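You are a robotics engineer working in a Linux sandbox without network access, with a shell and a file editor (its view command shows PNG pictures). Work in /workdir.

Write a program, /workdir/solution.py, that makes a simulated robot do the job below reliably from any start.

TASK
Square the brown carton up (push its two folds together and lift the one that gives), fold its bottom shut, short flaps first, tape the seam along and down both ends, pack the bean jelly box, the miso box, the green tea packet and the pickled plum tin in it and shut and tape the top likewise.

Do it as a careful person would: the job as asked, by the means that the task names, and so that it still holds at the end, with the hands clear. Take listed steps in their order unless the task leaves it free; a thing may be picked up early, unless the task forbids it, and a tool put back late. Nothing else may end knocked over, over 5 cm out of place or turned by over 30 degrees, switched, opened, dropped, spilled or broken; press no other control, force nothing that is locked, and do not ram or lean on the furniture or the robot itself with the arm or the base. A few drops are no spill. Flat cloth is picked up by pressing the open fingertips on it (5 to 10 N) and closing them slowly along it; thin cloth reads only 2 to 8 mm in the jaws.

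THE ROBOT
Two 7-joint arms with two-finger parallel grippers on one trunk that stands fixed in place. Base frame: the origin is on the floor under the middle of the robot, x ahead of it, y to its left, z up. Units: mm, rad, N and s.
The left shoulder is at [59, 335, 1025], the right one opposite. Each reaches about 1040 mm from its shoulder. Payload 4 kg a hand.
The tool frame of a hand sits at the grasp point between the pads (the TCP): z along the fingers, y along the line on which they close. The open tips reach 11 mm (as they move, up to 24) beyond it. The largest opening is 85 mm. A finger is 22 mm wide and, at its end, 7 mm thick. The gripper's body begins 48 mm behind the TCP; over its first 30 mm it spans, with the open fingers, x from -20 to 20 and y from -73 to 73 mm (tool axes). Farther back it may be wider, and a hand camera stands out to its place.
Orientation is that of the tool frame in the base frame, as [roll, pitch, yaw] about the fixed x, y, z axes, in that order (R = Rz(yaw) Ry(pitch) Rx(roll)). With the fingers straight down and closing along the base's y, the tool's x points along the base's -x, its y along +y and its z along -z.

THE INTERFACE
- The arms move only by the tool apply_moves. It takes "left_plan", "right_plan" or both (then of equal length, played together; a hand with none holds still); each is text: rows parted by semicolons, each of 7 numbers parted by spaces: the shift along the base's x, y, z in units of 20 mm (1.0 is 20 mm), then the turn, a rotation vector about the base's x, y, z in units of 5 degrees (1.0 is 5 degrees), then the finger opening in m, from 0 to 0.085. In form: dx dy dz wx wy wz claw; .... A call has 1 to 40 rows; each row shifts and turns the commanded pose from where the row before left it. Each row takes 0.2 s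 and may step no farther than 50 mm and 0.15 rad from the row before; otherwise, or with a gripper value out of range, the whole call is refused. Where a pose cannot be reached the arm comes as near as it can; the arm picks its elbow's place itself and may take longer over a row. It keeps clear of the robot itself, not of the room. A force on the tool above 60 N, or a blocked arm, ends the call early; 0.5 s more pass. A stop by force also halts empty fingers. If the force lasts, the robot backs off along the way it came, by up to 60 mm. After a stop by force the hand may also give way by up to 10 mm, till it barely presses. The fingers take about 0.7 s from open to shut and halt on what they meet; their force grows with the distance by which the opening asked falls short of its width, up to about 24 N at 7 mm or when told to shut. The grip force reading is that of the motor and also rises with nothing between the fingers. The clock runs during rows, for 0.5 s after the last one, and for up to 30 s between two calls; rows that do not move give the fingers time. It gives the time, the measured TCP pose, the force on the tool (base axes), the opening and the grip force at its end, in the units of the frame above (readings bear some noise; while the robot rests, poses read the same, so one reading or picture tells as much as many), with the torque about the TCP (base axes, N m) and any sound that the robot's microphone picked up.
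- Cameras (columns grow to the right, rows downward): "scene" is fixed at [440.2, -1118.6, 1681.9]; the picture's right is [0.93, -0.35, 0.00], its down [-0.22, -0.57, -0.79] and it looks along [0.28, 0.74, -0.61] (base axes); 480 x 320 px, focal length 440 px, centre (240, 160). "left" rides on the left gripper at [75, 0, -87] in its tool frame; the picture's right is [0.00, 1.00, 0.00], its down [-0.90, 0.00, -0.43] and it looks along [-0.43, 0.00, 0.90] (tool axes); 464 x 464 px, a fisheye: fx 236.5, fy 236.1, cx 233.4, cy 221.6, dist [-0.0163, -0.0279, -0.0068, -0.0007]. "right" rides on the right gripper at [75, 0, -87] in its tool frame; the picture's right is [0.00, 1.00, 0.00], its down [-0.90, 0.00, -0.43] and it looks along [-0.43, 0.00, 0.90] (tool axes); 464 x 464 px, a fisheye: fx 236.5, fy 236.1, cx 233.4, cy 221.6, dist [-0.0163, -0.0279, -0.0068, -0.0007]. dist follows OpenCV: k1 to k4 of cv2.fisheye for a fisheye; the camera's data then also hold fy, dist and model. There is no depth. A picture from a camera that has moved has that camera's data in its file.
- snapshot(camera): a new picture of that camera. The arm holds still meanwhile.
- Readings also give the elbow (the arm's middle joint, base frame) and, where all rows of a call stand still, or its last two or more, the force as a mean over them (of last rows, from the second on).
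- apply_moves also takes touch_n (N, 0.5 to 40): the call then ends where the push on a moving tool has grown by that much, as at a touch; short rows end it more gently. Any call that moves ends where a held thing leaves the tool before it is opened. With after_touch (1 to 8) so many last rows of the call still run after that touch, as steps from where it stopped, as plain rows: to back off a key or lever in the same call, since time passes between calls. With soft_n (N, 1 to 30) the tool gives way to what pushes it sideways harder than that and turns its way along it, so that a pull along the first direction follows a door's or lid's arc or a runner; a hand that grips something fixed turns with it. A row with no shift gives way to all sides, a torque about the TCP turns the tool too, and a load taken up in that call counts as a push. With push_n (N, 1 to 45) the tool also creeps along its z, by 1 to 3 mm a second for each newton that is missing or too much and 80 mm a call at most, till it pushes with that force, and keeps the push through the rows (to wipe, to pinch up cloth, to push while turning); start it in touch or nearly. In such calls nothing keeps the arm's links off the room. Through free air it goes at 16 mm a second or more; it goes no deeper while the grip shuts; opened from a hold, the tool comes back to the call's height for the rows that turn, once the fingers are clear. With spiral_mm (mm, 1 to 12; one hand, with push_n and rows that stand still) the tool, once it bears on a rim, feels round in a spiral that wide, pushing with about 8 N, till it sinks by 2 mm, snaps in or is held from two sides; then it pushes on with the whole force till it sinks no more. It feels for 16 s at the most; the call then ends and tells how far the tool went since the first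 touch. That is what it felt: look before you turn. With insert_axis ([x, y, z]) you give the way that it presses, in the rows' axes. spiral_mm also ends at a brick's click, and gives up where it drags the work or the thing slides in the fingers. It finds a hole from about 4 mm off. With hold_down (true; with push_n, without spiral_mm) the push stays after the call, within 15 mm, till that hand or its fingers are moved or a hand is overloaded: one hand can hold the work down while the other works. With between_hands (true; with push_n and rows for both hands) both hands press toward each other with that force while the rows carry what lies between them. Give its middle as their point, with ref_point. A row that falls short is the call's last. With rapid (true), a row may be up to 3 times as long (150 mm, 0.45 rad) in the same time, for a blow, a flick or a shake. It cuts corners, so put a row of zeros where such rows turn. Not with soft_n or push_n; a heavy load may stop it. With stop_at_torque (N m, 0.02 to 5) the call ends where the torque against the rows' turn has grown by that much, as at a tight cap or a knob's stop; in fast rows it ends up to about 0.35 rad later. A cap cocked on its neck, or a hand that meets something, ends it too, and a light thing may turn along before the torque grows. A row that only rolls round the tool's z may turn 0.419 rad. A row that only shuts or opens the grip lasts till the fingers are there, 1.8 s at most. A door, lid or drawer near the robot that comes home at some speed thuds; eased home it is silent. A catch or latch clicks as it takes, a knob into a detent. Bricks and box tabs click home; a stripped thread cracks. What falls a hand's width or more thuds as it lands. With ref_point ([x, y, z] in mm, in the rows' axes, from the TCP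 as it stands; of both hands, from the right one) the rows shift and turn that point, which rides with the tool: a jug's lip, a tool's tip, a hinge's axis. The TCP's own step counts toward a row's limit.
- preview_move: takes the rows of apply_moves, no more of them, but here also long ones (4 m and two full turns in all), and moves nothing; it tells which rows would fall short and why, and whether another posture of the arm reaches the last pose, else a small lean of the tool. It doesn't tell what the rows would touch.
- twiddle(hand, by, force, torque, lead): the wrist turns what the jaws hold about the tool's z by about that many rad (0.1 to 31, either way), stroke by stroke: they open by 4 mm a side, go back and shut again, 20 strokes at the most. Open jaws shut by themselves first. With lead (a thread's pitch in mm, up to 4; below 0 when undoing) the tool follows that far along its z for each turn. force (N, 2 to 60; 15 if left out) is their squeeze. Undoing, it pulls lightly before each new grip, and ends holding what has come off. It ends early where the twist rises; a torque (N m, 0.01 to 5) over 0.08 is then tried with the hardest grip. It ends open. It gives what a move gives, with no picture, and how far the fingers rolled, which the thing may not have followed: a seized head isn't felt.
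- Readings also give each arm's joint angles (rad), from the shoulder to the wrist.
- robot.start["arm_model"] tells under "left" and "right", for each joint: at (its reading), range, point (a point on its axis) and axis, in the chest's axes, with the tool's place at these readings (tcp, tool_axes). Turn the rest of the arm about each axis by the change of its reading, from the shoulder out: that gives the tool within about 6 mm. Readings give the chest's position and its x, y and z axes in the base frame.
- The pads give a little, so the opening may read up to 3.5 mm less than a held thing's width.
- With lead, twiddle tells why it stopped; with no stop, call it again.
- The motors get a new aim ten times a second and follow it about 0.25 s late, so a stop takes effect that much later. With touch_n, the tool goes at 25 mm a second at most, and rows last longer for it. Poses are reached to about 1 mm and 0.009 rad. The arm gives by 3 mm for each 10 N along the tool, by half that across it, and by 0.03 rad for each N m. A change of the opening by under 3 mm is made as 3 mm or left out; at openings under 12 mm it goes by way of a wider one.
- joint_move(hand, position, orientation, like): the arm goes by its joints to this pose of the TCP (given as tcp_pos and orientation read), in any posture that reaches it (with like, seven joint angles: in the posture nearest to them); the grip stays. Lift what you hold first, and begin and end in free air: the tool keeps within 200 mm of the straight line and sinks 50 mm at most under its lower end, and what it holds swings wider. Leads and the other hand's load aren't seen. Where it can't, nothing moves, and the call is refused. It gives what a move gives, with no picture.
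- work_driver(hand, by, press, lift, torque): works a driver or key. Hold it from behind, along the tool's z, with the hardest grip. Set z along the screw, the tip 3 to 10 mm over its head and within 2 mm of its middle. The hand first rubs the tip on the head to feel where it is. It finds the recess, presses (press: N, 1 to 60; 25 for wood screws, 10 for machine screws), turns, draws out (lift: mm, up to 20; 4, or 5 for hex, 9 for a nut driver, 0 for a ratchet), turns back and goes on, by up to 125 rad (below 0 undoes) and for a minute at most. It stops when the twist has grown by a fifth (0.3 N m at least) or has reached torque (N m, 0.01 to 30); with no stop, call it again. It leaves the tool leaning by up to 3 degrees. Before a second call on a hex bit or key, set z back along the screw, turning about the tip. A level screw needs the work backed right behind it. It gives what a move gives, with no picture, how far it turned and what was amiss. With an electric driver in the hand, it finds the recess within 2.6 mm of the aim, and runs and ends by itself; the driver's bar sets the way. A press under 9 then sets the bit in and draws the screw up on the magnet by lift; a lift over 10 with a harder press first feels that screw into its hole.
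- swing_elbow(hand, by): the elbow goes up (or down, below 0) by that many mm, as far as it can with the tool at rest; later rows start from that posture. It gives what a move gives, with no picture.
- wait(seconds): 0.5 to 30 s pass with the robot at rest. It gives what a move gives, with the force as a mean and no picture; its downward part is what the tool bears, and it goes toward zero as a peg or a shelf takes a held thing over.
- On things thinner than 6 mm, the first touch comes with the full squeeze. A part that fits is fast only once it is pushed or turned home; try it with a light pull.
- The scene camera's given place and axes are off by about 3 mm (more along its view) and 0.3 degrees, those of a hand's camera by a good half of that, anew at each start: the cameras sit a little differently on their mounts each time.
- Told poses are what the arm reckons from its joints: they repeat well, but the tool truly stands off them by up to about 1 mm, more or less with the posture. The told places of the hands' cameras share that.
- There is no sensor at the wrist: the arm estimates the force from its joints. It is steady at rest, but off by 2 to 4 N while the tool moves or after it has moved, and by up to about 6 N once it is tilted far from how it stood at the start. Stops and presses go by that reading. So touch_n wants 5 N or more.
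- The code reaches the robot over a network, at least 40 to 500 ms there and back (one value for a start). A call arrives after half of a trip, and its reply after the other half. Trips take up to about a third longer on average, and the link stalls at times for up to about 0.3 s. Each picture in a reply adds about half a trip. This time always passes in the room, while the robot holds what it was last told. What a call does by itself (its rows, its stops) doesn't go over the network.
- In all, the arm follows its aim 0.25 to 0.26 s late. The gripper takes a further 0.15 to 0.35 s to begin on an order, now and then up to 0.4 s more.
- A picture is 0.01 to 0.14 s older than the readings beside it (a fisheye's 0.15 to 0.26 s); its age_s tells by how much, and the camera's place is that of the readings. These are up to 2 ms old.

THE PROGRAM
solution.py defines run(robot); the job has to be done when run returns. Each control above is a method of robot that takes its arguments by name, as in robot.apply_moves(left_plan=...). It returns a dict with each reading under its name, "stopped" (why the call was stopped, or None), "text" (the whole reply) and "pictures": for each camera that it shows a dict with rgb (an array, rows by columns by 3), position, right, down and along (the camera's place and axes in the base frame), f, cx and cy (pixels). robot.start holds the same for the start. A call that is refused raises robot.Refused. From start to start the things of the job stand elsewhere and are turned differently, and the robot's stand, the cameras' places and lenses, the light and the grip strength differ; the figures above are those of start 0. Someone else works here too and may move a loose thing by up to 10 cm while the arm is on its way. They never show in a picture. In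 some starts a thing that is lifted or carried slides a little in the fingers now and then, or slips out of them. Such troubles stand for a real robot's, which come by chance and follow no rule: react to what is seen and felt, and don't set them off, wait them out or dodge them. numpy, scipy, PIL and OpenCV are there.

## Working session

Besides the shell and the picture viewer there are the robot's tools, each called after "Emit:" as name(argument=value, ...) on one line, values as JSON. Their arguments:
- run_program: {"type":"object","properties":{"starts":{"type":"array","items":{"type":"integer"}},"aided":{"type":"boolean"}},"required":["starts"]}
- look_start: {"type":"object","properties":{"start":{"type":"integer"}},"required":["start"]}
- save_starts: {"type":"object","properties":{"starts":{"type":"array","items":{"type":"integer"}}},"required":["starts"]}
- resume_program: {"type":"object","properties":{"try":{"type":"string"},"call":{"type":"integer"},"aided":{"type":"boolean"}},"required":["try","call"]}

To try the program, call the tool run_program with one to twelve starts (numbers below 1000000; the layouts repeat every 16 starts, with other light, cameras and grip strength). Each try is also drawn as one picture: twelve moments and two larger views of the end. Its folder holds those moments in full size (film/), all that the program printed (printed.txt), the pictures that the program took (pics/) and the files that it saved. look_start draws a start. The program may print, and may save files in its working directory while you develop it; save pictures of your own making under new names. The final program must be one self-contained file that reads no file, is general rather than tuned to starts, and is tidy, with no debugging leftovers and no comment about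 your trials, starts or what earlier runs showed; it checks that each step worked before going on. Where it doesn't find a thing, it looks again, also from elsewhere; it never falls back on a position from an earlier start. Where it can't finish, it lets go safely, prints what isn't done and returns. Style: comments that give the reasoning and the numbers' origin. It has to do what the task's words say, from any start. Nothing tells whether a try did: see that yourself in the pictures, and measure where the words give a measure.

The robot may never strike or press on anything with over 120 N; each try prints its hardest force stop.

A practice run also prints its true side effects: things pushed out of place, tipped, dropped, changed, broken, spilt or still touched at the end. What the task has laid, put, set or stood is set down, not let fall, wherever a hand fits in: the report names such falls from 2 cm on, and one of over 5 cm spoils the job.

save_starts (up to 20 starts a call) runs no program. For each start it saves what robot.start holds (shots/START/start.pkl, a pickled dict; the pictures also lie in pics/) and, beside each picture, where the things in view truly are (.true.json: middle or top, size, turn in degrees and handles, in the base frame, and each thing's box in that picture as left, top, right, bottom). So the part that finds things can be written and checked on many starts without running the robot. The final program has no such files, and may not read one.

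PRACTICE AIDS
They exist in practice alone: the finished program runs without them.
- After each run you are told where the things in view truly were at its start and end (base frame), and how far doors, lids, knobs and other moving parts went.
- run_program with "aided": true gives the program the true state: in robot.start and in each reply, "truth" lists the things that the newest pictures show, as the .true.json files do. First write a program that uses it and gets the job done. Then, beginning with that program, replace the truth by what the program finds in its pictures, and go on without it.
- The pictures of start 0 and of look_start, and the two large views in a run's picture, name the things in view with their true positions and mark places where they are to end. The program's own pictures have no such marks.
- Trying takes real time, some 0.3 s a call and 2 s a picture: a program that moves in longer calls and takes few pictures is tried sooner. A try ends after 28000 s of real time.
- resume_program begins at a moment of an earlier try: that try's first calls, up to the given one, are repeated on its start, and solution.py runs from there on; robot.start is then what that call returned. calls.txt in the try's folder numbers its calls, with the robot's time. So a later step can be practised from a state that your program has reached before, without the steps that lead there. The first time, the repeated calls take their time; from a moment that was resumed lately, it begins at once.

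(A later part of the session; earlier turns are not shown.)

```bash
cd /workdir; sed -n 260,295p src/80_job.py; cat src/50_motion.py src/30_things.py
```

```text
        best = (np.minimum(1, np.min(scores, 0)) - length / 800 - np.abs(yaw) / 300 - np.abs(slip) / 150).argmax()
        return carton.turned(turn(Z, yaw[best]), carton.centre + way[best])

    def squarings(self):
        # Leaning over at 135 degrees, the left wall must pass above the tray and what is on it.
        carton = self.carton
        fold = carton.wall(0)[0] + carton.axes[:, 0] * LONG / 2
        free = distance(fold + carton.axes[:, 2] * col(np.linspace(-127, 127, 9)), self.things[TRAY].solids()).min()
        return ((plan_squaring, carton, slide, self.around) for slide in np.clip(np.array([75, 120, 45]) - free, 0, 110))

    def slide_carton(self):
        bot, hand = self.bot, self.nearest(self.carton.centre)[0]
        self.stand_back(OTHER[hand])
        plan = self.prepare("slide the carton", lambda: [(plan_slide, hand, self.carton, self.handier(), self.around)])
        bot.play(plan, "down")
        bot.play(plan, "push", step=6, angle=0.03)
        bot.play(plan, "leave")
        self.carton = plan.outcome()
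        self.see_carton()

    def lift_fold(self, higher):
        """Pushes the flat carton's folds together and lifts the one that gives, with the right tips so many mm higher than usual."""
        bot = self.bot
        plan, leftward = self.prepare("square the carton", self.squarings), self.carton.axes[:, 0]
        bot.play(plan, "down")
        bot.play(plan, "low", step=4)
        if not all(self.check_there(h, 4) for h in HANDS):
            bot.retreat()
            raise NoWay("something lies beside the carton's folds")
        # Heights count to a millimetre here, so the arms' own small misses are made up for.
        shift = {h: Z * (bot.told[h].place[2] - bot.place(h)[2] + higher * (h == "right")) for h in HANDS}
        for stage, least in (("squeeze", 8), ("crack", 6)):
            bot.play(plan, stage, shift=shift, step=3)
            if not self.check_squeeze(leftward, least):
                bot.retreat()
                return


# ---------------------------------------------------------------------------------------
# Moving
# ---------------------------------------------------------------------------------------

class Bot:
    """The robot, with its last readings and the poses that its hands were last told."""

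    def __init__(self, robot):
        self.robot, self.last, self.heard = robot, robot.start, ""
        self.carrying, self.random = set(), np.random.default_rng(0)
        self.trail = []     # the rows since the hands last began something, each as poses by hand
        self.arms = {h: Arm(robot.start, h) for h in HANDS}
        self.told = {h: Pose(self.place(h), self.tool(h), min(85.0, self.gap(h))) for h in HANDS}

    def place(self, hand):
        return np.array(self.last[hand + "_tcp_pos"], float)

    def tool(self, hand):
        return Rotation.from_euler("xyz", self.last[hand + "_orientation"]).as_matrix()

    def gap(self, hand):
        return float(self.last[hand + "_finger_gap"])

    def force(self, hand):
        return np.array(self.last[hand + "_force"], float)

    def joints(self, hand):
        return np.array(self.last[hand + "_joint angles"], float)

    def balls(self, hand, loaded=True):
        balls = self.arms[hand].balls(self.joints(hand), self.gap(hand))
        return balls if loaded else balls[:len(balls) - len(self.arms[hand].load)]

    def call(self, control, **arguments):
        self.last = {**self.last, **getattr(self.robot, control)(**arguments)}
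        self.heard += " ".join(re.findall(r"heard:.*", self.last["text"]))
        for hand in self.carrying:
            if self.gap(hand) < 12 or re.search(r"(%s hand\)|^[^(]*): the held thing left" % hand, self.last["stopped"] or ""):
                self.halted()
                self.carrying, self.trail = set(), []
                raise Slipped("it slipped out of the fingers")

    def halted(self):
        """After a stop the robot goes on from where the hands are."""
        self.told = {h: Pose(self.place(h), self.tool(h), self.told[h].gap) for h in HANDS}

    def go(self, ways, step=20.0, angle=0.1, **options):
        """Takes the hands through lists of poses together, in rows of at most step mm and angle rad.

        Tells whether a touch that was asked for ended the move; any other stop is Trouble.
        """
        rows, last = [], {h: self.told[h] for h in ways}
        for poses in zip(*ways.values()):
            poses = dict(zip(ways, poses))
            lines = {h: between((last[h].place, last[h].tool), (p.place, p.tool), step, angle) for h, p in poses.items()}
            parts = max(n for n, _ in lines.values())
            rows += [{h: Pose(*lines[h][1](t), np.interp(t, (0, 1), (last[h].gap, p.gap))) for h, p in poses.items()}
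                     for t in np.linspace(0, 1, parts + 1)[1:]]
            last = poses
        while rows:
            self.call("apply_moves", **{h + "_plan": self.write(h, [row[h] for row in rows[:40]]) for h in ways}, **options)
            stop = re.search(r"(stopped in|out of reach.*?|fell short.*?) row (\d+).*", self.last["text"])
            done = int(stop.group(2)) if stop else 40
            self.trail, rows = self.trail + rows[:done], rows[done:]
            if stop or self.last["stopped"]:
                self.halted()
                if "as much as was asked" in self.last["text"]:
                    return True
                # Card that leaves two open tips is taken for a lost load and ends the call too: then go on.
                if "the held thing left" not in self.last["text"]:
                    raise Trouble("a move was stopped: %s" % (self.last["stopped"] or "out of reach"))
                rows = rows or self.trail[-1:]
        return False

    def retreat(self):
        """Takes the hands back along the way that they came."""
        for hands, rows in itertools.groupby(self.trail[-2::-1], key=tuple):
            rows = list(rows)
            self.carrying -= {h for h in hands if any(row[h].gap for row in rows)}
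            self.go({h: [row[h] for row in rows] for h in hands}, 45, 0.14)
        self.trail = []

    def write(self, hand, poses):
        """Poses as the text of rows, in the interface's units, within its limits of 50 mm and 0.15 rad."""
        rows = []
        for pose in poses:
            told = self.told[hand]
            shift, spin = pose.place - told.place, rotvec(pose.tool @ told.tool.T)
            shift, spin = shift * min(1, 49 / (norm(shift) + 1e-9)), spin * min(1, 0.148 / (norm(spin) + 1e-9))
            rows.append(" ".join("%.5f" % n for n in (*shift / 20, *np.degrees(spin) / 5, pose.gap / 1000)))
            self.told[hand] = Pose(told.place + shift, Rotation.from_rotvec(spin).as_matrix() @ told.tool, pose.gap)
        return ";".join(rows)

    def play(self, plan, *stages, shift=None, gap=None, only=None, **options):
        """Plays stages of a plan; if given, with a correction to each hand's places, another opening, or one hand only."""
        ways = {h: [(p if gap is None else p.opened(gap)) + (shift or {}).get(h, 0) for p in way]
                for h, way in plan.poses(*stages).items() if only in (None, h)}
        return self.go(ways, **options)

    def grip(self, **gaps):
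        self.go({h: [self.told[h].opened(gap)] for h, gap in gaps.items()})

    def begin(self, plan, solids):
        """Brings the hands to a plan's first poses, in the postures that it needs."""
        first = {h: way[0] for h, way in plan.poses(plan.stages[0]).items() if h not in plan.busy}
        self.trail = []
        gaps = {h: p.gap for h, p in first.items() if abs(p.gap - self.told[h].gap) > 3}
        if gaps:
            self.grip(**gaps)
        for attempt in range(6):
            for hand in list(first)[::(1, -1)[attempt % 2]]:
                route = find_route(self.arms[hand], self.joints(hand), plan.joints[hand][0], self.gap(hand),
                                   solids, self.balls(OTHER[hand]), attempt)
                if route and self.travel(hand, route, first[hand], 0.9 / (1 + attempt / 2)):
                    del first[hand]
            if not first:
                self.trail = [{h: self.told[h] for h in plan.ways}]
                return
        raise NoWay("no free way for the arms")

    def travel(self, hand, route, end, stride):
        """Tells whether the arm kept to the route. joint_move finds no long ways, so it gets strides of some rad."""
        def pose(q):
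            place, tool = (a[0] for a in self.arms[hand].forward(q[None])[:2])
            return end if np.allclose(q, route[-1]) else Pose(place, tool, end.gap)

        for start, goal in zip(route, route[1:]):
            strides = np.linspace(start, goal, int(np.abs(goal - start).max() / stride) + 2)
            for before, q in zip(strides, strides[1:]):
                aimed = pose(q).opened(self.told[hand].gap)
                try:
                    self.call("joint_move", hand=hand, position=aimed.place.tolist(), like=q.tolist(),
                              orientation=Rotation.from_matrix(aimed.tool).as_euler("xyz").tolist())
                    if self.last["stopped"]:
                        self.halted()
                        raise Trouble("an arm was stopped on its way: %s" % self.last["stopped"])
                    self.told[hand] = aimed
                except self.robot.Refused:
                    # It wants more room from the other arm than rows do.
                    self.go({hand: [pose(p).opened(aimed.gap) for p in np.linspace(before, q, 7)[1:]]}, 35, 0.12)
                if np.abs(self.joints(hand) - q).max() > 0.35:
                    return False
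        return True


# ---------------------------------------------------------------------------------------
# The things of the job. Their sizes are the makers' and were checked in pictures.
# ---------------------------------------------------------------------------------------

TABLE = 740.0
LONG, WIDE, HIGH, FLAP, CARD = 220.0, 150.0, 101.0, 76.0, 3.2   # the carton, inside; its flaps; its card
SUNK = 4.0      # the short flaps' creases lie this much lower, so that the long flaps shut over them
SLOT = 3.0      # what is cut away at each side of a flap


class Carton:
    """Its axes run along the long walls, across them, and toward the end whose flaps are flaps[1].

    Walls 0 to 3 face -across, +along, +across and -along. skew is the angle between a long
    and a short wall (2 when flat, 90 when square); a flap is at 0 when open and 90 when shut.
    """

    name, colours = "carton", ["card"] * 12

    def __init__(self, centre, axes, skew, flaps=None):
        self.centre, self.axes, self.skew = centre, axes, skew
        self.flaps = np.zeros((2, 4)) if flaps is None else flaps

    def but(self, **changes):
        other = copy.copy(self)
        other.__dict__.update(changes)
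        return other

    def folded(self, walls, angle):
        """With the upper flaps of these walls at that angle."""
        flaps = self.flaps.copy()
        flaps[1, walls] = angle
        return self.but(flaps=flaps)

    def wall(self, i):
        """The middle of a wall's inner face, its outward direction, and half its length and height."""
        along, across, _ = self.axes.T
        sign = 1 if i in (1, 2) else -1
        if i % 2:
            out = along * sind(self.skew) + across * cosd(self.skew)
            return self.centre + sign * along * LONG / 2, sign * out, WIDE / 2, HIGH / 2 - SUNK
        short = across * sind(self.skew) - along * cosd(self.skew)
        return self.centre + sign * short * WIDE / 2, sign * across, LONG / 2, HIGH / 2

    def flap(self, i, end=1):
        """The middle of a flap's crease, the direction to its tip, and the way its outer face looks."""
        middle, out, _, height = self.wall(i)
        up, angle = self.axes[:, 2] * (2 * end - 1), self.flaps[end, i]
        return middle + up * height, up * cosd(angle) - out * sind(angle), out * cosd(angle) + up * sind(angle)

    def on_flap(self, i, radius, shift):
        """A point on an upper flap's outer face, radius from its crease, and the way into that face."""
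        crease, tip, out = self.flap(i)
        return crease + col(radius) * tip + CARD * out + shift, -out

    def solids(self):
        """For each wall: the wall, its flaps[0] and its flaps[1]."""
        plates = []
        for i in range(4):
            middle, out, length, height = self.wall(i)
            plates.append(solid(middle + out * CARD / 2, frame(out, self.axes[:, 2]), (length, height, CARD / 2)))
            for end in (0, 1):
                crease, tip, out = self.flap(i, end)
                plates.append(solid(crease + tip * FLAP / 2 + out * CARD / 2, frame(out, tip),
                                    (length - SLOT, FLAP / 2, CARD / 2)))
        return np.vstack(plates)

    looks = solids

    def moved(self, numbers):
        """Shifted along x and y, turned about the upright, and skewed, unless it lies flat."""
        carton = self.turned(turn(Z, numbers[2]), self.centre + level(numbers))
        return carton.but(skew=self.skew + numbers[3] * (self.skew > 5)).resting()

    def resting(self):
        return self.but(centre=self.centre + Z * (TABLE - corners(self.solids())[..., 2].min()))

    def turned(self, spin, centre):
        return self.but(centre=centre, axes=spin @ self.axes)

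    def facing(self, yaw):
        """The same standing carton, named so that flaps[1] are the upper ones and along is nearest to yaw."""
        along, across, up = self.axes.T
        flaps, skew = self.flaps, self.skew
        if up[2] < 0:
            across, up, flaps, skew = -across, -up, flaps[::-1, [2, 1, 0, 3]], 180 - skew
        if along @ heading(yaw) < 0:
            along, across, flaps = -along, -across, flaps[:, [2, 3, 0, 1]]
        return Carton(self.centre, np.column_stack([along, across, up]), skew, flaps)


def block(size, centre=(0, 0, 0), yaw=0):
    return solid(np.array(centre, float), turn(Z, yaw), np.array(size, float) / 2)


def drum(diameter, height, centre=(0, 0, 0), count=4):
    """An upright cylinder, as so many crossed blocks."""
    return np.vstack([block((diameter, diameter * np.tan(np.pi / 2 / count), height), centre, k * 180 / count) for k in range(count)])


GUN, TRAY, TRAY_FLOOR = "tape gun", "tray", 4.0
JELLY, MISO, TEA, TIN = GOODS = ("bean jelly box", "miso box", "green tea packet", "pickled plum tin")

# The tape gun's frame: x from the handle to the head, z up as it lies on its side, 29 mm above the table.
GUN_HEIGHT, HANDLE_Y = 29.0, -18.0
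ROLL, ROLL_RADIUS = np.array([38.0, 9.0, 0.0]), 54.0
ROLLER, ROLLER_RADIUS = np.array([142.0, -50.5, 0.0]), 12.0
HANDLE = block((130, 22, 34), (-88, HANDLE_Y, 0))
GUN_BALLS = np.array(
    [(x, HANDLE_Y, 0, 17, 15) for x in (-138, -108, -78)]
    + [(*(ROLL + heading(a) * (ROLL_RADIUS - 14))[:2], z, 14, 6) for a in range(0, 360, 40) for z in (-15, 15)]
    + [(*ROLLER[:2], z, 0, 4) for z in (-22, 0, 22)]
    + [(x, y, z, r, 2) for x, y, r in ((128, -27, 0), (105, -30, 8)) for z in (-22, 22)], float)

# For each thing: the blocks that it fills, and, with their colours, those by which it is known in pictures.
SHAPES = {name: (block(size), [(block(size), colour)]) for name, size, colour in (
    (JELLY, (110, 38, 28), "purple"), (MISO, (70, 52, 40), "orange"), (TEA, (75, 48, 36), "deep green"))}
SHAPES[TIN] = drum(52, 43), [(drum(52, 10, (0, 0, 16.5), 7), "red")]    # its lid; the rest is a mirror
SHAPES[TRAY] = block((200, 240, 14)), [(block((194, 234, 12)), "green")]
SHAPES[GUN] = (np.vstack([HANDLE, drum(2 * ROLL_RADIUS, 58, ROLL), block((76, 44, 58), (118, -40, 0), -10)]),
               [(HANDLE, "red"), (drum(74, 49, ROLL, 7), "red")]
               + [(block((18, 19, 48), ROLL + heading(a) * (ROLL_RADIUS - 9), a), "orange") for a in range(0, 360, 20)])


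class Thing:
    """A rigid thing, by its name and where its frame is."""

    def __init__(self, name, centre, axes):
        self.name, self.centre, self.axes = name, centre, axes
        self.colours = [colour for blocks, colour in SHAPES[name][1] for _ in blocks]

    def place(self, blocks, grow=0.0):
        return np.hstack([self.centre + blocks[:, :3] @ self.axes.T,
                          (self.axes @ blocks[:, 3:12].reshape(-1, 3, 3)).reshape(-1, 9), blocks[:, 12:] + grow])

    def solids(self, grow=0.0):
        return self.place(SHAPES[self.name][0], grow)

    def looks(self):
        return self.place(np.vstack([blocks for blocks, _ in SHAPES[self.name][1]]))

    def turned(self, spin, centre):
        return Thing(self.name, centre, spin @ self.axes)

    def moved(self, numbers):
        return self.turned(turn(Z, numbers[2]), self.centre + level(numbers))

    def outline(self):
        """Its length, width and height as it lies, and the bearing of its length."""
        size = 2 * SHAPES[self.name][0][0, 12:] if self.name != TIN else np.array([52.0, 52.0, 43.0])
        upright = np.abs(self.axes[2]).argmax()
        length, width = sorted({0, 1, 2} - {upright}, key=lambda axis: -size[axis])
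        return size[[length, width, upright]], bearing(self.axes[:, length])

    def resting(self, floor=TABLE):
        return Thing(self.name, self.centre + Z * (floor - corners(self.solids())[..., 2].min()), self.axes)


def near(one, other, mm=8, degrees=4):
    return norm(one.centre - other.centre) < mm and np.degrees(norm(rotvec(one.axes @ other.axes.T))) < degrees


class Room:
    """The table by its front left corner, where it meets the side wall, and the way into its depth."""

    def __init__(self, corner, yaw):
        self.corner, self.yaw = level(corner, TABLE), yaw
        self.deep, self.leftward = heading(yaw), heading(yaw + 90)
        at = lambda depth, left, z: self.corner + self.deep * depth + self.leftward * left + Z * z
        self.table = block((1000, 2000, 200), at(500, -1000, -100), yaw)
        self.rest = np.vstack([
            block((5000, 400, 3000), at(0, 190, 0), yaw),           # the wall, taken 10 mm nearer
            block((560, 2000, 640), at(720, -1000, 0), yaw),        # the instruction card and all behind it
            block((400, 4000, 3000), at(880, -1000, 0), yaw),       # the back wall
            block((1200, 400, 3000), at(400, -1700, 0), yaw),       # the furniture beyond the table's right end
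            block((4000, 4000, 400), (0, 0, 1900)),                 # nothing is known of what is higher up
            block((170, 380, 80), at(385, -230, 0), yaw),           # the cloth behind the tray
            block((400, 440, 1000), (-230, 0, TABLE + 500)),        # the robot's trunk, between its arms
            block((320, 910, 200), (0, 0, TABLE - 100)),            # the robot's stand and its arms' feet
            block((100, 110, 640), (59, 332, TABLE)), block((100, 110, 640), (59, -332, TABLE))])

    def depth(self, points):
        return (points - self.corner) @ self.deep
```

```bash
cd /workdir; cat src/70_plans.py
```

```text
# ---------------------------------------------------------------------------------------
# The ways of doing each step. around(carton) gives all the blocks with the carton like that.
# ---------------------------------------------------------------------------------------

CAMERA, SIGHT = np.array([75.0, 0.0, -87.0]), vec(-sind(10), 0, cosd(10))    # in the tool frame


def plan_look(plan, bot, hand, target, solids, gap, away=(380, 480), azimuth=None, lean=(20, 55)):
    """A pose from which the hand's camera sees a point, by default from the hand's own side.

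    The fingers hide the picture's lower part, so the target is put 15 degrees above its middle.
    """
    if azimuth is None:
        home = bearing(bot.arms[hand].shoulder - target)
        azimuth = sorted((home, home - SIDE[hand] * 70))
    tool, away = aim(plan.some(*azimuth), plan.some(*lean), plan.some(-180, 180)), plan.some(*away)
    plan.add("look", solids, **{hand: Pose(target - tool @ SIGHT * col(away) - tool @ CAMERA, tool, gap)})


def plan_slide(plan, hand, carton, goal, around):
    """Two open tips push the flat carton's far edge till it lies at goal.

    They straddle the line on which the table's friction acts. That passes the carton's middle
    by the square of its mean radius (120 mm), times the turn (in rad) for each mm of the way.
    """
    gap = 80
    along, _, far = carton.axes.T
    way, yaw = goal.centre - carton.centre, wrap(bearing(goal.axes[:, 2]) - bearing(far))
    mean = turn(Z, yaw / 2) @ carton.axes
    aside = 120 ** 2 * np.radians(yaw) / norm(way) + (HIGH / 2 + FLAP) * (way @ mean[:, 0]) / (way @ mean[:, 2])
    tool = turn(along, plan.some(-30, 30)) @ frame(-Z, along * col(plan.any(-1, 1)))
    pose = touch(level(carton.centre + far * (HIGH / 2 + FLAP) + along * np.clip(aside, -125, 125)), tool, gap, -far)
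    pose = pose + Z * col(TABLE + 1.5 + touch(0 * Z, tool, gap, -Z).place[:, 2] - pose.place[:, 2])
    pose = pose + far * col(np.maximum(0, 9 * dot(tool[..., 2], far)))      # leaning over it, they meet its upper layer first
    plan.cost = {hand: np.abs(dot(tool[..., 2], far)) / 3}
    plan.add("start", around(carton), **{hand: pose + far * 15 + Z * 110})
    plan.add("hover", around(carton), **{hand: pose + far * 15 + Z * 30})
    plan.add("down", around(carton), **{hand: pose + far * 15})
    for t in np.linspace(0, 1, 5):
        state = carton.turned(turn(Z, yaw * t), carton.centre + way * t)
        end = pose.carried(turn(Z, yaw * t), carton.centre, state.centre)
        plan.add("push", around(state), **{hand: end})
    plan.result = goal
    plan.add("leave", around(goal), **{hand: end + goal.axes[:, 2] * 12})
    plan.add("leave", around(goal), **{hand: end + goal.axes[:, 2] * 12 + Z * 130})


def plan_squaring(plan, carton, slide, around):
    """The left hand backs the left fold, the right hand pushes the right fold and lifts it.

    Flat, the right fold's hinge lies 5.4 mm above the left one's, and this is the push's only
    lever: so the left tips bear as low as they can, and a right tip's edge just above that hinge.
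    The creases spring back by 49 degrees, so the carton is taken past square to its limit of 135.
    Meanwhile it slides to the right by slide mm, as it then leans out over the left fold.
    """
    gap = 36
    along, _, far = carton.axes.T
    rising = lambda skew: Z * sind(skew) - along * cosd(skew)
    floor = lambda skew: carton.wall(0)[0] - along * np.interp(skew, (25, 75), (0, slide))

    def state(skew):
        return carton.but(skew=skew, centre=floor(skew) + rising(skew) * WIDE / 2)

    tilt = {h: plan.some(-58, 58) for h in HANDS}
    spot = {h: far * col(plan.some(-32, 32)) for h in HANDS}
    left = turn(along, tilt["left"]) @ frame(-Z, along) @ turn(Z, plan.any(0, 90, 180, 270))
    finger, later = plan.any(-1, 1), plan.some(20, 45)
    right = turn(along, tilt["right"]) @ frame(-Z, -along * col(finger))
    plan.cost = {h: np.abs(tilt[h]) / 250 + norm(spot[h]) / 300 for h in HANDS}

    def stop(skew, press=0):
        tool = turn(far, -(7 + (later - 7) * np.interp(skew, (40, 60), (0, 1)))) @ left
        pose = touch(floor(skew) + along * LONG / 2 + spot["left"], tool, 0, -along)
        rise = TABLE + (0.3 if skew < 30 else 2) + touch(0 * Z, tool, 0, -Z).place[:, 2] - pose.place[:, 2]
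        face = (CARD - rise * cosd(skew)) / sind(skew) if skew > 50 else 0
        return (pose + Z * col(rise) + along * col(face)).pressing(-along * press)

    def lift(skew, press=0):
        # From 45 degrees on, the outer finger slips down the wall till the inner one bears on the top.
        tool = turn(far, np.interp(skew, (40, 45, 90, 135), (15, 45, 45, 22.5))) @ right
        point = floor(skew) - along * LONG / 2 + spot["right"]
        if skew <= 40:
            point, into = point + rising(skew) * WIDE + Z * 1.2, along
        else:
            into = along * sind(skew) + Z * cosd(skew)
            point = point + rising(skew) * (WIDE - np.interp(skew, (45, 90, 135), (10, 22.3, 18.2))) - into * CARD
        way = along if skew < 80 else -rising(skew)
        return touch(point, tool, gap, into, finger).pressing(way * press)

    flat = around(carton)
    plan.add("start", flat, left=stop(2) + along * 10 + Z * 110, right=lift(2) - along * 10 + Z * 110)
    plan.add("hover", flat, left=stop(2) + along * 10 + Z * 30, right=lift(2) - along * 10 + Z * 30)
    plan.add("down", flat, left=stop(2) + along * 10 + Z * 8, right=lift(2) - along * 10 + Z * 8)
    plan.add("low", flat, left=stop(2) + along * 10, right=lift(2) - along * 10)
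    plan.add("squeeze", flat, left=stop(2, 14), right=lift(2, 14))
    for stage, steps in (("crack", ((4, 14), (6, 14), (9, 14), (12, 14), (16, 13), (20, 12), (25, 10))),
                         ("raise", ((32, 8), (40, 6), (45, 3), (52, 2), (60, 2), (68, 2), (76, 2)))):
        for skew, press in steps:
            plan.add(stage, around(state(skew)), left=stop(skew, press), right=lift(skew, press))
    for skew, press in ((84, 3), (91, 9), (97, 15)):
        plan.add("raise", around(state(skew)), left=stop(skew), right=lift(skew, press))
    # Pressed down by its corner, the carton stays put without the left hand.
    away = stop(97).back(60) + along * 25 + Z * 30
    plan.add("let go", around(state(97)), left=away)
    plan.add("let go", around(state(97)), left=away + Z * 130)
    for skew, press in ((105, 12), (115, 8), (125, 6), (135, 6)):
        plan.add("beyond", around(state(skew)), right=lift(skew, press))
    plan.add("beyond", around(state(135)), right=lift(135).pressing(-rising(135) * 6 + rising(225) * 8))
    for skew in (135, 125, 115, 105, 95, 88):
        plan.add("back", around(state(skew)), right=lift(skew, 4))
    plan.result = state(90)
    plan.add("leave", around(plan.result), right=lift(88).back(45))
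    plan.add("leave", around(plan.result), right=lift(88).back(90) + Z * 50)


def plan_quarter_turn(plan, carton, axis, sense, driver, yaw, spot, around):
    """Both hands take the carton by two opposite walls and turn it by 90 degrees about axis.

    axis points to the left hand's wall. The driver's two open tips turn the carton; the other
    hand is just a pivot with one corner of its shut tips, so it may come from wherever it can.
    The carton is also turned about the upright by yaw, and set down at spot.
    """
    gap = 60
    half = (LONG if abs(axis @ carton.axes[:, 0]) > 0.7 else WIDE) / 2 + CARD
    spin = lambda t: turn(Z, yaw * t) @ turn(axis, 90 * sense * t)
    plan.result = carton.turned(spin(1), spot).resting()
    states = [carton.turned(spin(t), carton.centre + (plan.result.centre - carton.centre) * t).resting()
              for t in np.linspace(0, 1, 10)]
    states = [state.but(centre=state.centre + Z * 28) for state in states]

    out, slant, begin = axis * SIDE[driver], plan.some(30, 62), plan.some(-85, -5)
    radial = apply(turn(axis, sense * begin), Z)
    tool = frame(-out * col(cosd(slant)) - radial * col(sind(slant)), np.cross(out, radial) * col(plan.any(-1, 1)))
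    drive = touch(carton.centre + out * half, tool, gap, -out)
    off, follow = plan.some(-65, 65), plan.some(0, 1)
    pivot_tool = aim(bearing(-out) + off + yaw * (1 - follow) / 2, plan.some(30, 80), plan.some(-180, 180))
    plan.cost = {driver: np.abs(slant - 45) / 200, OTHER[driver]: np.abs(off) / 400}

    def hands(state, t, press=0, clear=0, lift=0):
        now = turn(Z, yaw * t) @ out
        pivot = touch(state.centre - now * half, turn(Z, yaw * t * follow) @ pivot_tool, 0, now)
        return {driver: (drive.carried(spin(t), carton.centre, state.centre) + now * clear + Z * lift).pressing(-now * press),
                OTHER[driver]: (pivot - now * clear + Z * lift).pressing(now * press)}

    plan.add("start", around(carton), **hands(carton, 0, clear=70, lift=70))
    plan.add("near", around(carton), **hands(carton, 0, clear=22))
    plan.add("take", around(carton), **hands(carton, 0, press=7))
    for state, t in zip(states, np.linspace(0, 1, 10)):
        plan.add("turn", around(state), **hands(state, t, press=7))
    plan.add("set", around(plan.result), **{h: p.pressing(p.press - Z * 3) for h, p in hands(plan.result, 1, 7).items()})
    plan.add("set", around(plan.result), **hands(plan.result, 1, clear=12))
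    plan.add("leave", around(plan.result), **hands(plan.result, 1, clear=70, lift=90))


def over_edge(out, tilt, lean, roll):
    """Tool axes that tilt outward over a flap and lean along it; at whole quarters of roll, an edge of the tips lies across its edge."""
    return turn(np.cross(Z, out), tilt) @ turn(out, lean) @ frame(-Z, out) @ turn(Z, roll)


def plan_drag(plan, walls, carton, goal, around):
    """A hand pinches the upright flap of its wall and draws the standing carton to goal.

    Open at both ends, the carton settles some degrees askew and would wedge the short flaps. Two
    hands on opposite flaps set it square on the way, as the table's friction will then keep it.
    """
    yaw = wrap(bearing(goal.axes[:, 0]) - bearing(carton.axes[:, 0]))
    choices = {h: (plan.some(-55, 55), plan.some(-0.6, 0.6) * carton.wall(i)[2], plan.any(0, 180)) for h, i in walls.items()}
    plan.cost = {h: np.abs(lean) / 250 + np.abs(shift) / 400 for h, (lean, shift, _) in choices.items()}

    def add(stage, t, back=0, rise=0, press=0):
        state = carton.turned(turn(Z, yaw * t), carton.centre + (goal.centre - carton.centre) * t)
        state, poses = state.but(skew=carton.skew + (goal.skew - carton.skew) * t), {}
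        for hand, (lean, shift, roll) in choices.items():
            out = state.wall(walls[hand])[1]
            # The pads' middle is 4 mm below the flap's edge.
            tool, point = over_edge(out, 0, lean, roll), state.on_flap(walls[hand], FLAP - 4, np.cross(Z, out) * col(shift))[0]
            poses[hand] = Pose(point - out * CARD / 2 + Z * rise, tool, 26, Z * press).back(6 + back)
        plan.add(stage, around(state), **poses)

    add("start", 0, 30, 40)
    add("near", 0)
    for t in np.linspace(0, 1, 7):
        add("drag", t, press=3)
    add("set", 1)
    add("leave", 1, 30, 50)
    plan.result = goal


def on_edge(carton, wall, angle, shift, tilt, tool):
    """The end of shut fingers, which tilt outward, leads an upper flap over by its edge.

    A fresh crease (0.27 N m short, 0.62 N m long) is far stiffer than the carton (1 N) is heavy,
    so a push on the flap's face would shove the carton away. Bearing down on the edge keeps
    the force steep enough for the table's friction (0.45) to hold.
    """
    carton = carton.folded(wall, angle)
    out, tip = carton.wall(wall)[1], carton.flap(wall)[1]
    point, into = carton.on_flap(wall, FLAP - 1, shift)
    pose = touch(point, tool, 0, -Z * col(cosd(tilt)) - out * col(sind(tilt)))
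    # Once the flap lies flatter than the fingers' end, their outer corner bears on its face.
    sunk = dot(pose.place - touch(point, tool, 0, into).place, into) * (angle + tilt > 90)
    return (pose - into * col(sunk)).pressing(into * min(angle / 6, 2) - tip * np.interp(angle, (25, 50, 76), (9, 4, 0)))


def plan_crease(plan, hand, carton, wall, deepest, around):
    """A hand folds a short flap into the carton and lets it go; it springs back to 0.58 of that angle.

    The fingers never leave their place on the edge: sliding, they would drag the carton along.
    """
    out, begin = carton.wall(wall)[1], max(carton.flaps[1, wall] - 4, 0)
    tilt, lean, roll = plan.some(-2, 28), plan.some(-50, 50), plan.any(0, 90, 180, 270)
    shift, later = plan.some(-45, 45), (plan.some(-30, 20), plan.some(-30, 30))
    plan.cost = {hand: np.abs(tilt - 12) / 200 + np.abs(lean) / 400 + np.abs(shift) / 300 + (roll % 180 == 0) / 10 + norm(vec(*later)) / 300}

    def push(angle):
        late = np.interp(angle, (50, 95), (0, 1))
        tool = over_edge(out, tilt + later[0] * late, lean + later[1] * late, roll)
        return on_edge(carton, wall, angle, np.cross(Z, out) * col(shift), tilt + later[0] * late, tool)

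    plan.add("start", around(carton), **{hand: push(begin).pressing(0 * Z).back(15) + Z * 18})
    plan.add("near", around(carton), **{hand: push(begin).pressing(0 * Z) + Z * 10})
    for angle in (*np.arange(begin, deepest - 3, 12.5), deepest):
        plan.add("fold", around(carton.folded(wall, angle)), **{hand: push(angle)})
    plan.result = carton.folded(wall, 0.58 * deepest)
    free = push(80).pressing(0 * Z)
    for pose in (push(min(deepest, 98)).pressing(0 * Z), free, free + Z * 45):
        plan.add("leave", around(carton.folded(wall, deepest)), **{hand: pose})
    plan.add("leave", around(plan.result), **{hand: free.back(20) + Z * 70})


def plan_span(plan, hand, carton, wall, around):
    """Open fingers press both short flaps down, beside the seam; left half open, these would jam the long flaps.

    The fingers span 100 mm, the flaps' tips as they stand nearly as much. So the tilted hand first
    takes one flap down to 80 degrees, where its tip is nearest to the other's, and then catches that.
    """
    other, out, own = (wall + 2) % 4, carton.wall(wall)[1], carton.axes[:, 1] * SIDE[hand]
    aside, lean, roll = plan.some(14, 48), plan.some(-12, 25), plan.any(0, 180)
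    plan.cost = {hand: np.abs(lean - 6) / 300 + np.abs(aside - 36) / 200}

    def add(stage, state, rises=(0, 0), shift=0, press=0):
        one, two = (state.on_flap(i, FLAP, own * col(aside))[0] + Z * rise for i, rise in zip((wall, other), rises))
        tilt = np.degrees(np.arctan2((two - one)[0, 2], (one - two)[0] @ out))
        tool = over_edge(out, tilt, lean * (np.cross(out, Z) @ own), roll)
        pose = touch((one + two) / 2 + out * shift, tool, 85, -Z * cosd(tilt) - out * sind(tilt))
        plan.add(stage, around(state), **{hand: pose.pressing(-Z * press)})

    plan.result, tipped = carton.folded([wall, other], 94), carton.folded(wall, max(80, carton.flaps[1, wall]))
    add("start", carton, (70, 85), 7)
    add("near", carton, (6, 28), 7)
    add("catch", tipped, (0, 10))
    add("catch", tipped.folded(other, tipped.flaps[1, wall]), press=2)
    add("span", plan.result, press=4)
    # The hand must leave room for the first long flap and for the fingers that will fold it.
    for angle in (30, 55, 90):
        state, slant = plan.result.folded(1 - SIDE[hand], angle), Z * cosd(30) - own * sind(30)
        point = state.on_flap(1 - SIDE[hand], FLAP - 30 * (angle > 60), 0)[0]
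        plan.add("room", np.vstack([around(state), solid(point + slant * 35, frame(slant, out), (10, 25, 35))]))


HOLD = 15.0     # aimed this far below the top, a hand presses with about 20 N; the four flaps push back with 14


def plan_long_flap(plan, hand, carton, around, spanning=None, later=None):
    """A hand folds the long flap on its side and presses it down.

    For the first long flap the other hand is still spanning the short ones, and then withdraws.
    The left hand will then spread its fingers aslant over the seam to hold both flaps, near the
    end where the tape arrives last: so it turns their line level and 35 degrees or more off the seam.
    later is the other arm's balls by then, if it has no part in this plan.
    """
    wall, other = 1 + SIDE[hand], OTHER[hand]
    along, across, _ = carton.axes.T
    out = across * SIDE[hand]
    tilt, lean, roll = plan.some(8, 30), plan.some(-58, 58), plan.any(0, 90, 180, 270)
    tool, more = over_edge(out, tilt, lean, roll), plan.some(0, 35)
    shift = along * col(plan.some(-42, -10) if hand == "left" else plan.some(22 if spanning else -25, 70))
    radius = plan.some(38, 56)
    plan.cost = {hand: (roll % 180 == 0) / 20 + more / 500 + (56 - radius) / 200}

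    def push(angle):
        if angle <= 50:
            return on_edge(carton, wall, angle, shift, tilt, tool)
        # From here on the fingers slide down the face, away from the seam; the other hand keeps the carton in place.
        late = (angle - 50) / 40
        point, into = carton.folded(wall, angle).on_flap(wall, FLAP + (radius - FLAP) * late, shift)
        return touch(point, turn(np.cross(Z, out), more * late) @ tool, 0, into).pressing(into * 3)

    holder = {other: spanning + Z * 3} if spanning else {}
    plan.busy = tuple(holder)
    plan.add("start", around(carton), **{hand: push(0).pressing(0 * Z) + Z * 35 + out * 20}, **holder)
    plan.add("near", around(carton), **{hand: push(0).pressing(0 * Z) + Z * 8})
    for angle in (0, 12, 25, 38, 50, 63, 76, 90):
        plan.result = carton.folded(wall, angle)
        plan.add("bend" if angle < 40 else "fold", around(plan.result), **{hand: push(angle)})
    plan.add("press", around(plan.result), **{hand: push(90).pressing(-Z * HOLD)})
    if spanning:
        plan.add("withdraw", around(plan.result), **{other: spanning.back(110)})
        plan.add("withdraw", around(plan.result), **{other: spanning.back(110) + heading(bearing(-out) + plan.some(-90, 90)) * 70})
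    shut = around(carton.folded([0, 2], 90))
    if hand == "right":
        plan.other[len(plan.stages)] = later
        plan.add("wait", shut, right=push(90))
        plan.add("leave", shut, right=push(90) + Z * 20)
        plan.add("leave", shut, right=push(90).back(110) + Z * 70)
        return
    finger, point = plan.any(-1, 1), plan.result.on_flap(wall, radius, shift)[0]
    least = np.degrees(np.arcsin((WIDE / 2 - radius + 18) / (62 + TIP_THICK)))
    level_tool = aim(bearing(out) + least + (66 - least) * plan.some(0, 1), plan.some(28, 70), 90 - 90 * finger)
    plan.cost["left"] = plan.cost["left"] + norm(rotvec(level_tool @ flip(push(90).tool))) / 10
    turning = between((point, push(90).tool), (point, level_tool), 1, 1)[1]
    for t in np.linspace(0, 1, 7):
        plan.add("turn", around(plan.result), left=touch(point, turning(t)[1], 0, -Z).pressing(-Z * 9))
    # The finger that is farther from the seam stays where it is, the other one goes over.
    plan.other[len(plan.stages)] = later
    for gap in (0, 15, 30, 45, 62):
        plan.add("spread", shut, left=touch(point, level_tool, gap, -Z, -finger))
    plan.add("hold", shut, left=touch(point, level_tool, 62, -Z, -finger).pressing(-Z * HOLD))


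def gun_grip(slant=60, spot=-48):
    """The tool's place and axes in the gun's frame, the fingers slant degrees off the handle.

    The pads resist only 0.28 N m about their closing line, so to carry the gun they hold the handle near the roll.
    """
    return vec(spot, HANDLE_Y, 0), frame(vec(cosd(slant), 0, -sind(slant)), -Y)


def at_gun(gun, grip, gap):
    return Pose(gun.centre + apply(gun.axes, grip[0]), gun.axes @ grip[1], gap)


def plan_gun(plan, gun, grip, solids, gap=50):
    """Down to the gun as it lies and up with it; or, backward, putting it down."""
    pose, rearward = at_gun(gun, grip, gap), plan.some(0, 60)
    plan.cost = {"right": rearward / 300}
    high = pose + Z * col(plan.some(120, 160)) - gun.axes[:, 0] * col(rearward)
    plan.add("start", solids, right=high)
    plan.add("hover", solids, right=pose.back(30) + Z * 35)
    plan.add("on", solids, right=pose)
    plan.add("up", solids, right=pose + Z * 25)
    plan.add("up", solids, right=high)


def plan_gun_slide(plan, gun, goal, solids):
    """The right hand, held flat for reach, takes the gun by its handle's end and slides it to goal."""
    grip = gun_grip(plan.some(28, 60), plan.some(-135, -100))
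    before, after = (np.vstack([solids, thing.solids()]) for thing in (gun, goal))
    plan.add("start", before, right=at_gun(gun, grip, 50).back(50) + Z * 75)
    plan.add("hover", before, right=at_gun(gun, grip, 50).back(30) + Z * 35)
    plan.add("on", before, right=at_gun(gun, grip, 50))
    plan.add("slide", solids, right=at_gun(goal, grip, 50))
    plan.add("leave", after, right=at_gun(goal, grip, 50).back(30) + Z * 15)
    plan.add("leave", after, right=at_gun(goal, grip, 50).back(50) + Z * 75)
    plan.result = goal


TAB = 48.0      # how far the tape runs down each end


def plan_tape(plan, carton, grip, holding, solids):
    """The roller goes up the far end, along the seam and down the near end, where the blade cuts.

    The handle leans toward the way of travel. On the near end the blade meets the card when that
    lean is 42 degrees: so the gun comes down at well over that, and is then tipped to cut.
    The left hand, holding, keeps both flaps down till 80 mm of tape do so; then it makes way
    and presses beside the seam, which keeps the carton from sliding.
    """
    plan.busy, plan.through = ("left",), ("right",)
    far, end = carton.axes[:, 0], LONG / 2 + CARD
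    top = carton.centre + Z * (HIGH / 2 + CARD)
    first, middle, last = plan.some(-25, 8), plan.some(0, 40), plan.some(54, 59)
    plan.cost = {"right": np.abs(first + 8) / 200}

    point, into = carton.on_flap(2, plan.some(14, 24), far * col(plan.some(-45, 45)))
    brace = touch(point, turn(far, plan.some(-25, 0)) @ turn(Z, plan.some(-50, 8)) @ holding.tool, 0, into)

    def add(stage, point, normal, lean, press=0.0, off=0.0, **left):
        nose = -Z * col(cosd(lean)) + far * col(sind(lean))
        side = far * col(cosd(lean)) + Z * col(sind(lean))
        axes = np.stack([nose, side, np.cross(nose, side)], -1)
        out = Z * cosd(normal) + far * sind(normal)
        place = top + point + out * (ROLLER_RADIUS + off) + axes @ (grip[0] - ROLLER)
        plan.add(stage, solids[:1] if "cut" in stage else solids, right=Pose(place, axes @ grip[1], 0, -out * press), **left)

    add("start", far * end - Z * TAB, 90, first, off=26, left=holding.pressing(-Z * HOLD))
    add("stick", far * end - Z * TAB, 90, first, 12)
    add("on", far * end - Z * 8, 90, first, 12)
    # Round an edge the push eases off: else the roller hangs on it, and the gun is prised out of line.
    for normal, press, t in ((75, 8, 0), (45, 2, 0.08), (15, 5, 0.16)):
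        add("on", far * end, normal, first + (middle - first) * t, press)
    for way, t in ((8, 0.25), (25, 0.45), (45, 0.65), (65, 0.85), (85, 1)):
        add("on", far * (end - way), 0, first + (middle - first) * t, 8)
    plan.add("make way", solids, left=holding + Z * 16)
    plan.add("make way", solids, left=brace + Z * 16)
    plan.add("brace", solids, left=brace.pressing(-Z * HOLD))
    for t in np.linspace(0, 1, 7):
        add("along", far * (end - 85 - 110 * t), 0, middle + (last - middle) * t, 8)
    add("along", -far * end, 0, last, 7)
    for normal, press in ((-25, 3), (-60, 0), (-85, 3)):
        add("off", -far * end, normal, last, press)
    add("off", -far * end - Z * 14, -90, last, 10)
    add("off", -far * end - Z * TAB, -90, last, 10)
    add("cut", -far * end - Z * TAB, -90, 40, 10)
    add("cut again", -far * end - Z * TAB, -90, 34, 13)
    add("leave", -far * end - Z * TAB, -90, 40, off=12)
    add("leave", -far * end + Z * 20, -90, 32, off=55)
    plan.add("let go", solids, left=brace + Z * 25)
    plan.add("let go", solids, left=brace.back(70) + Z * 70)


def plan_pack(plan, hand, thing, carton, foot, solids_at_tray, solids):
    """A hand takes a thing by its long sides and stands it in the carton with the middle of its foot at foot."""
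    size, lengthwise = thing.outline()
    round_ = thing.name == TIN and abs(thing.axes[2, 2]) > 0.7
    along, across, _ = carton.axes.T
    gap = size[1] + 18
    lean = plan.some(0, 32) * plan.any(0, 1, 1)
    # In the thing's frame: the hand leans along its length, the camera on the upper side.
    tool = aim(180, lean)
    tips = vec(plan.some(-10, 10) * (thing.name != TIN), 0, size[2] / 2 - min(22, size[2] - 11))
    local = Pose(tips - tool[..., 2] * tip_reach(size[1]), tool, gap)
    yaw = lengthwise + (plan.some(-180, 180) if round_ else plan.any(0, 180))
    take = local.carried(turn(Z, yaw), 0 * Z, thing.centre)
    final = bearing(along) + plan.any(0, 180) + plan.some(-6, 6)
    centre = foot + Z * size[2] / 2
    put = local.carried(turn(Z, final), 0 * Z, centre)
    plan.cost = {hand: lean / 200 + np.abs(tips[:, 0]) / 100 + np.abs(wrap(final - bearing(along), 180)) / 60}

    over = carton.centre[2] + HIGH / 2 + FLAP + size[2] / 2 + 22
    start, end = level(thing.centre, over), level(centre, over)
    swing = wrap(final - yaw) + 360 * plan.any(0, 0, 0, -1, 1)
    swing = np.where(np.abs(swing) > 250, wrap(swing), swing)
    tilt = turn(np.cross(Z, heading(plan.some(0, 360))), plan.some(0, 16))  # aloft it may tilt, for reach
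    plan.add("start", solids_at_tray, **{hand: take + Z * 110})
    plan.add("hover", solids_at_tray, **{hand: take + Z * 48})
    plan.add("near", solids_at_tray, **{hand: take})
    plan.add("lift", solids_at_tray, **{hand: take + Z * 45})
    for t in np.linspace(0, 1, 5):
        aloft = local.carried(tilt @ turn(Z, yaw + swing * t), 0 * Z, start + (end - start) * t)
        plan.add("carry", solids, **{hand: aloft.opened(size[1])})
    plan.add("in", solids, **{hand: put.opened(size[1]) + Z * (over - centre[2] - 55)})
    plan.add("in", solids, **{hand: put.opened(size[1]) + Z * 20})
    plan.add("down", solids, **{hand: put.opened(size[1] + 9)})
    plan.add("leave", solids, **{hand: put.opened(size[1] + 9) + Z * (over - centre[2] - 55)})
    plan.add("leave", solids, **{hand: aloft.opened(size[1] + 9)})
    plan.result = thing.turned(turn(Z, bearing(along) - lengthwise), centre)
```

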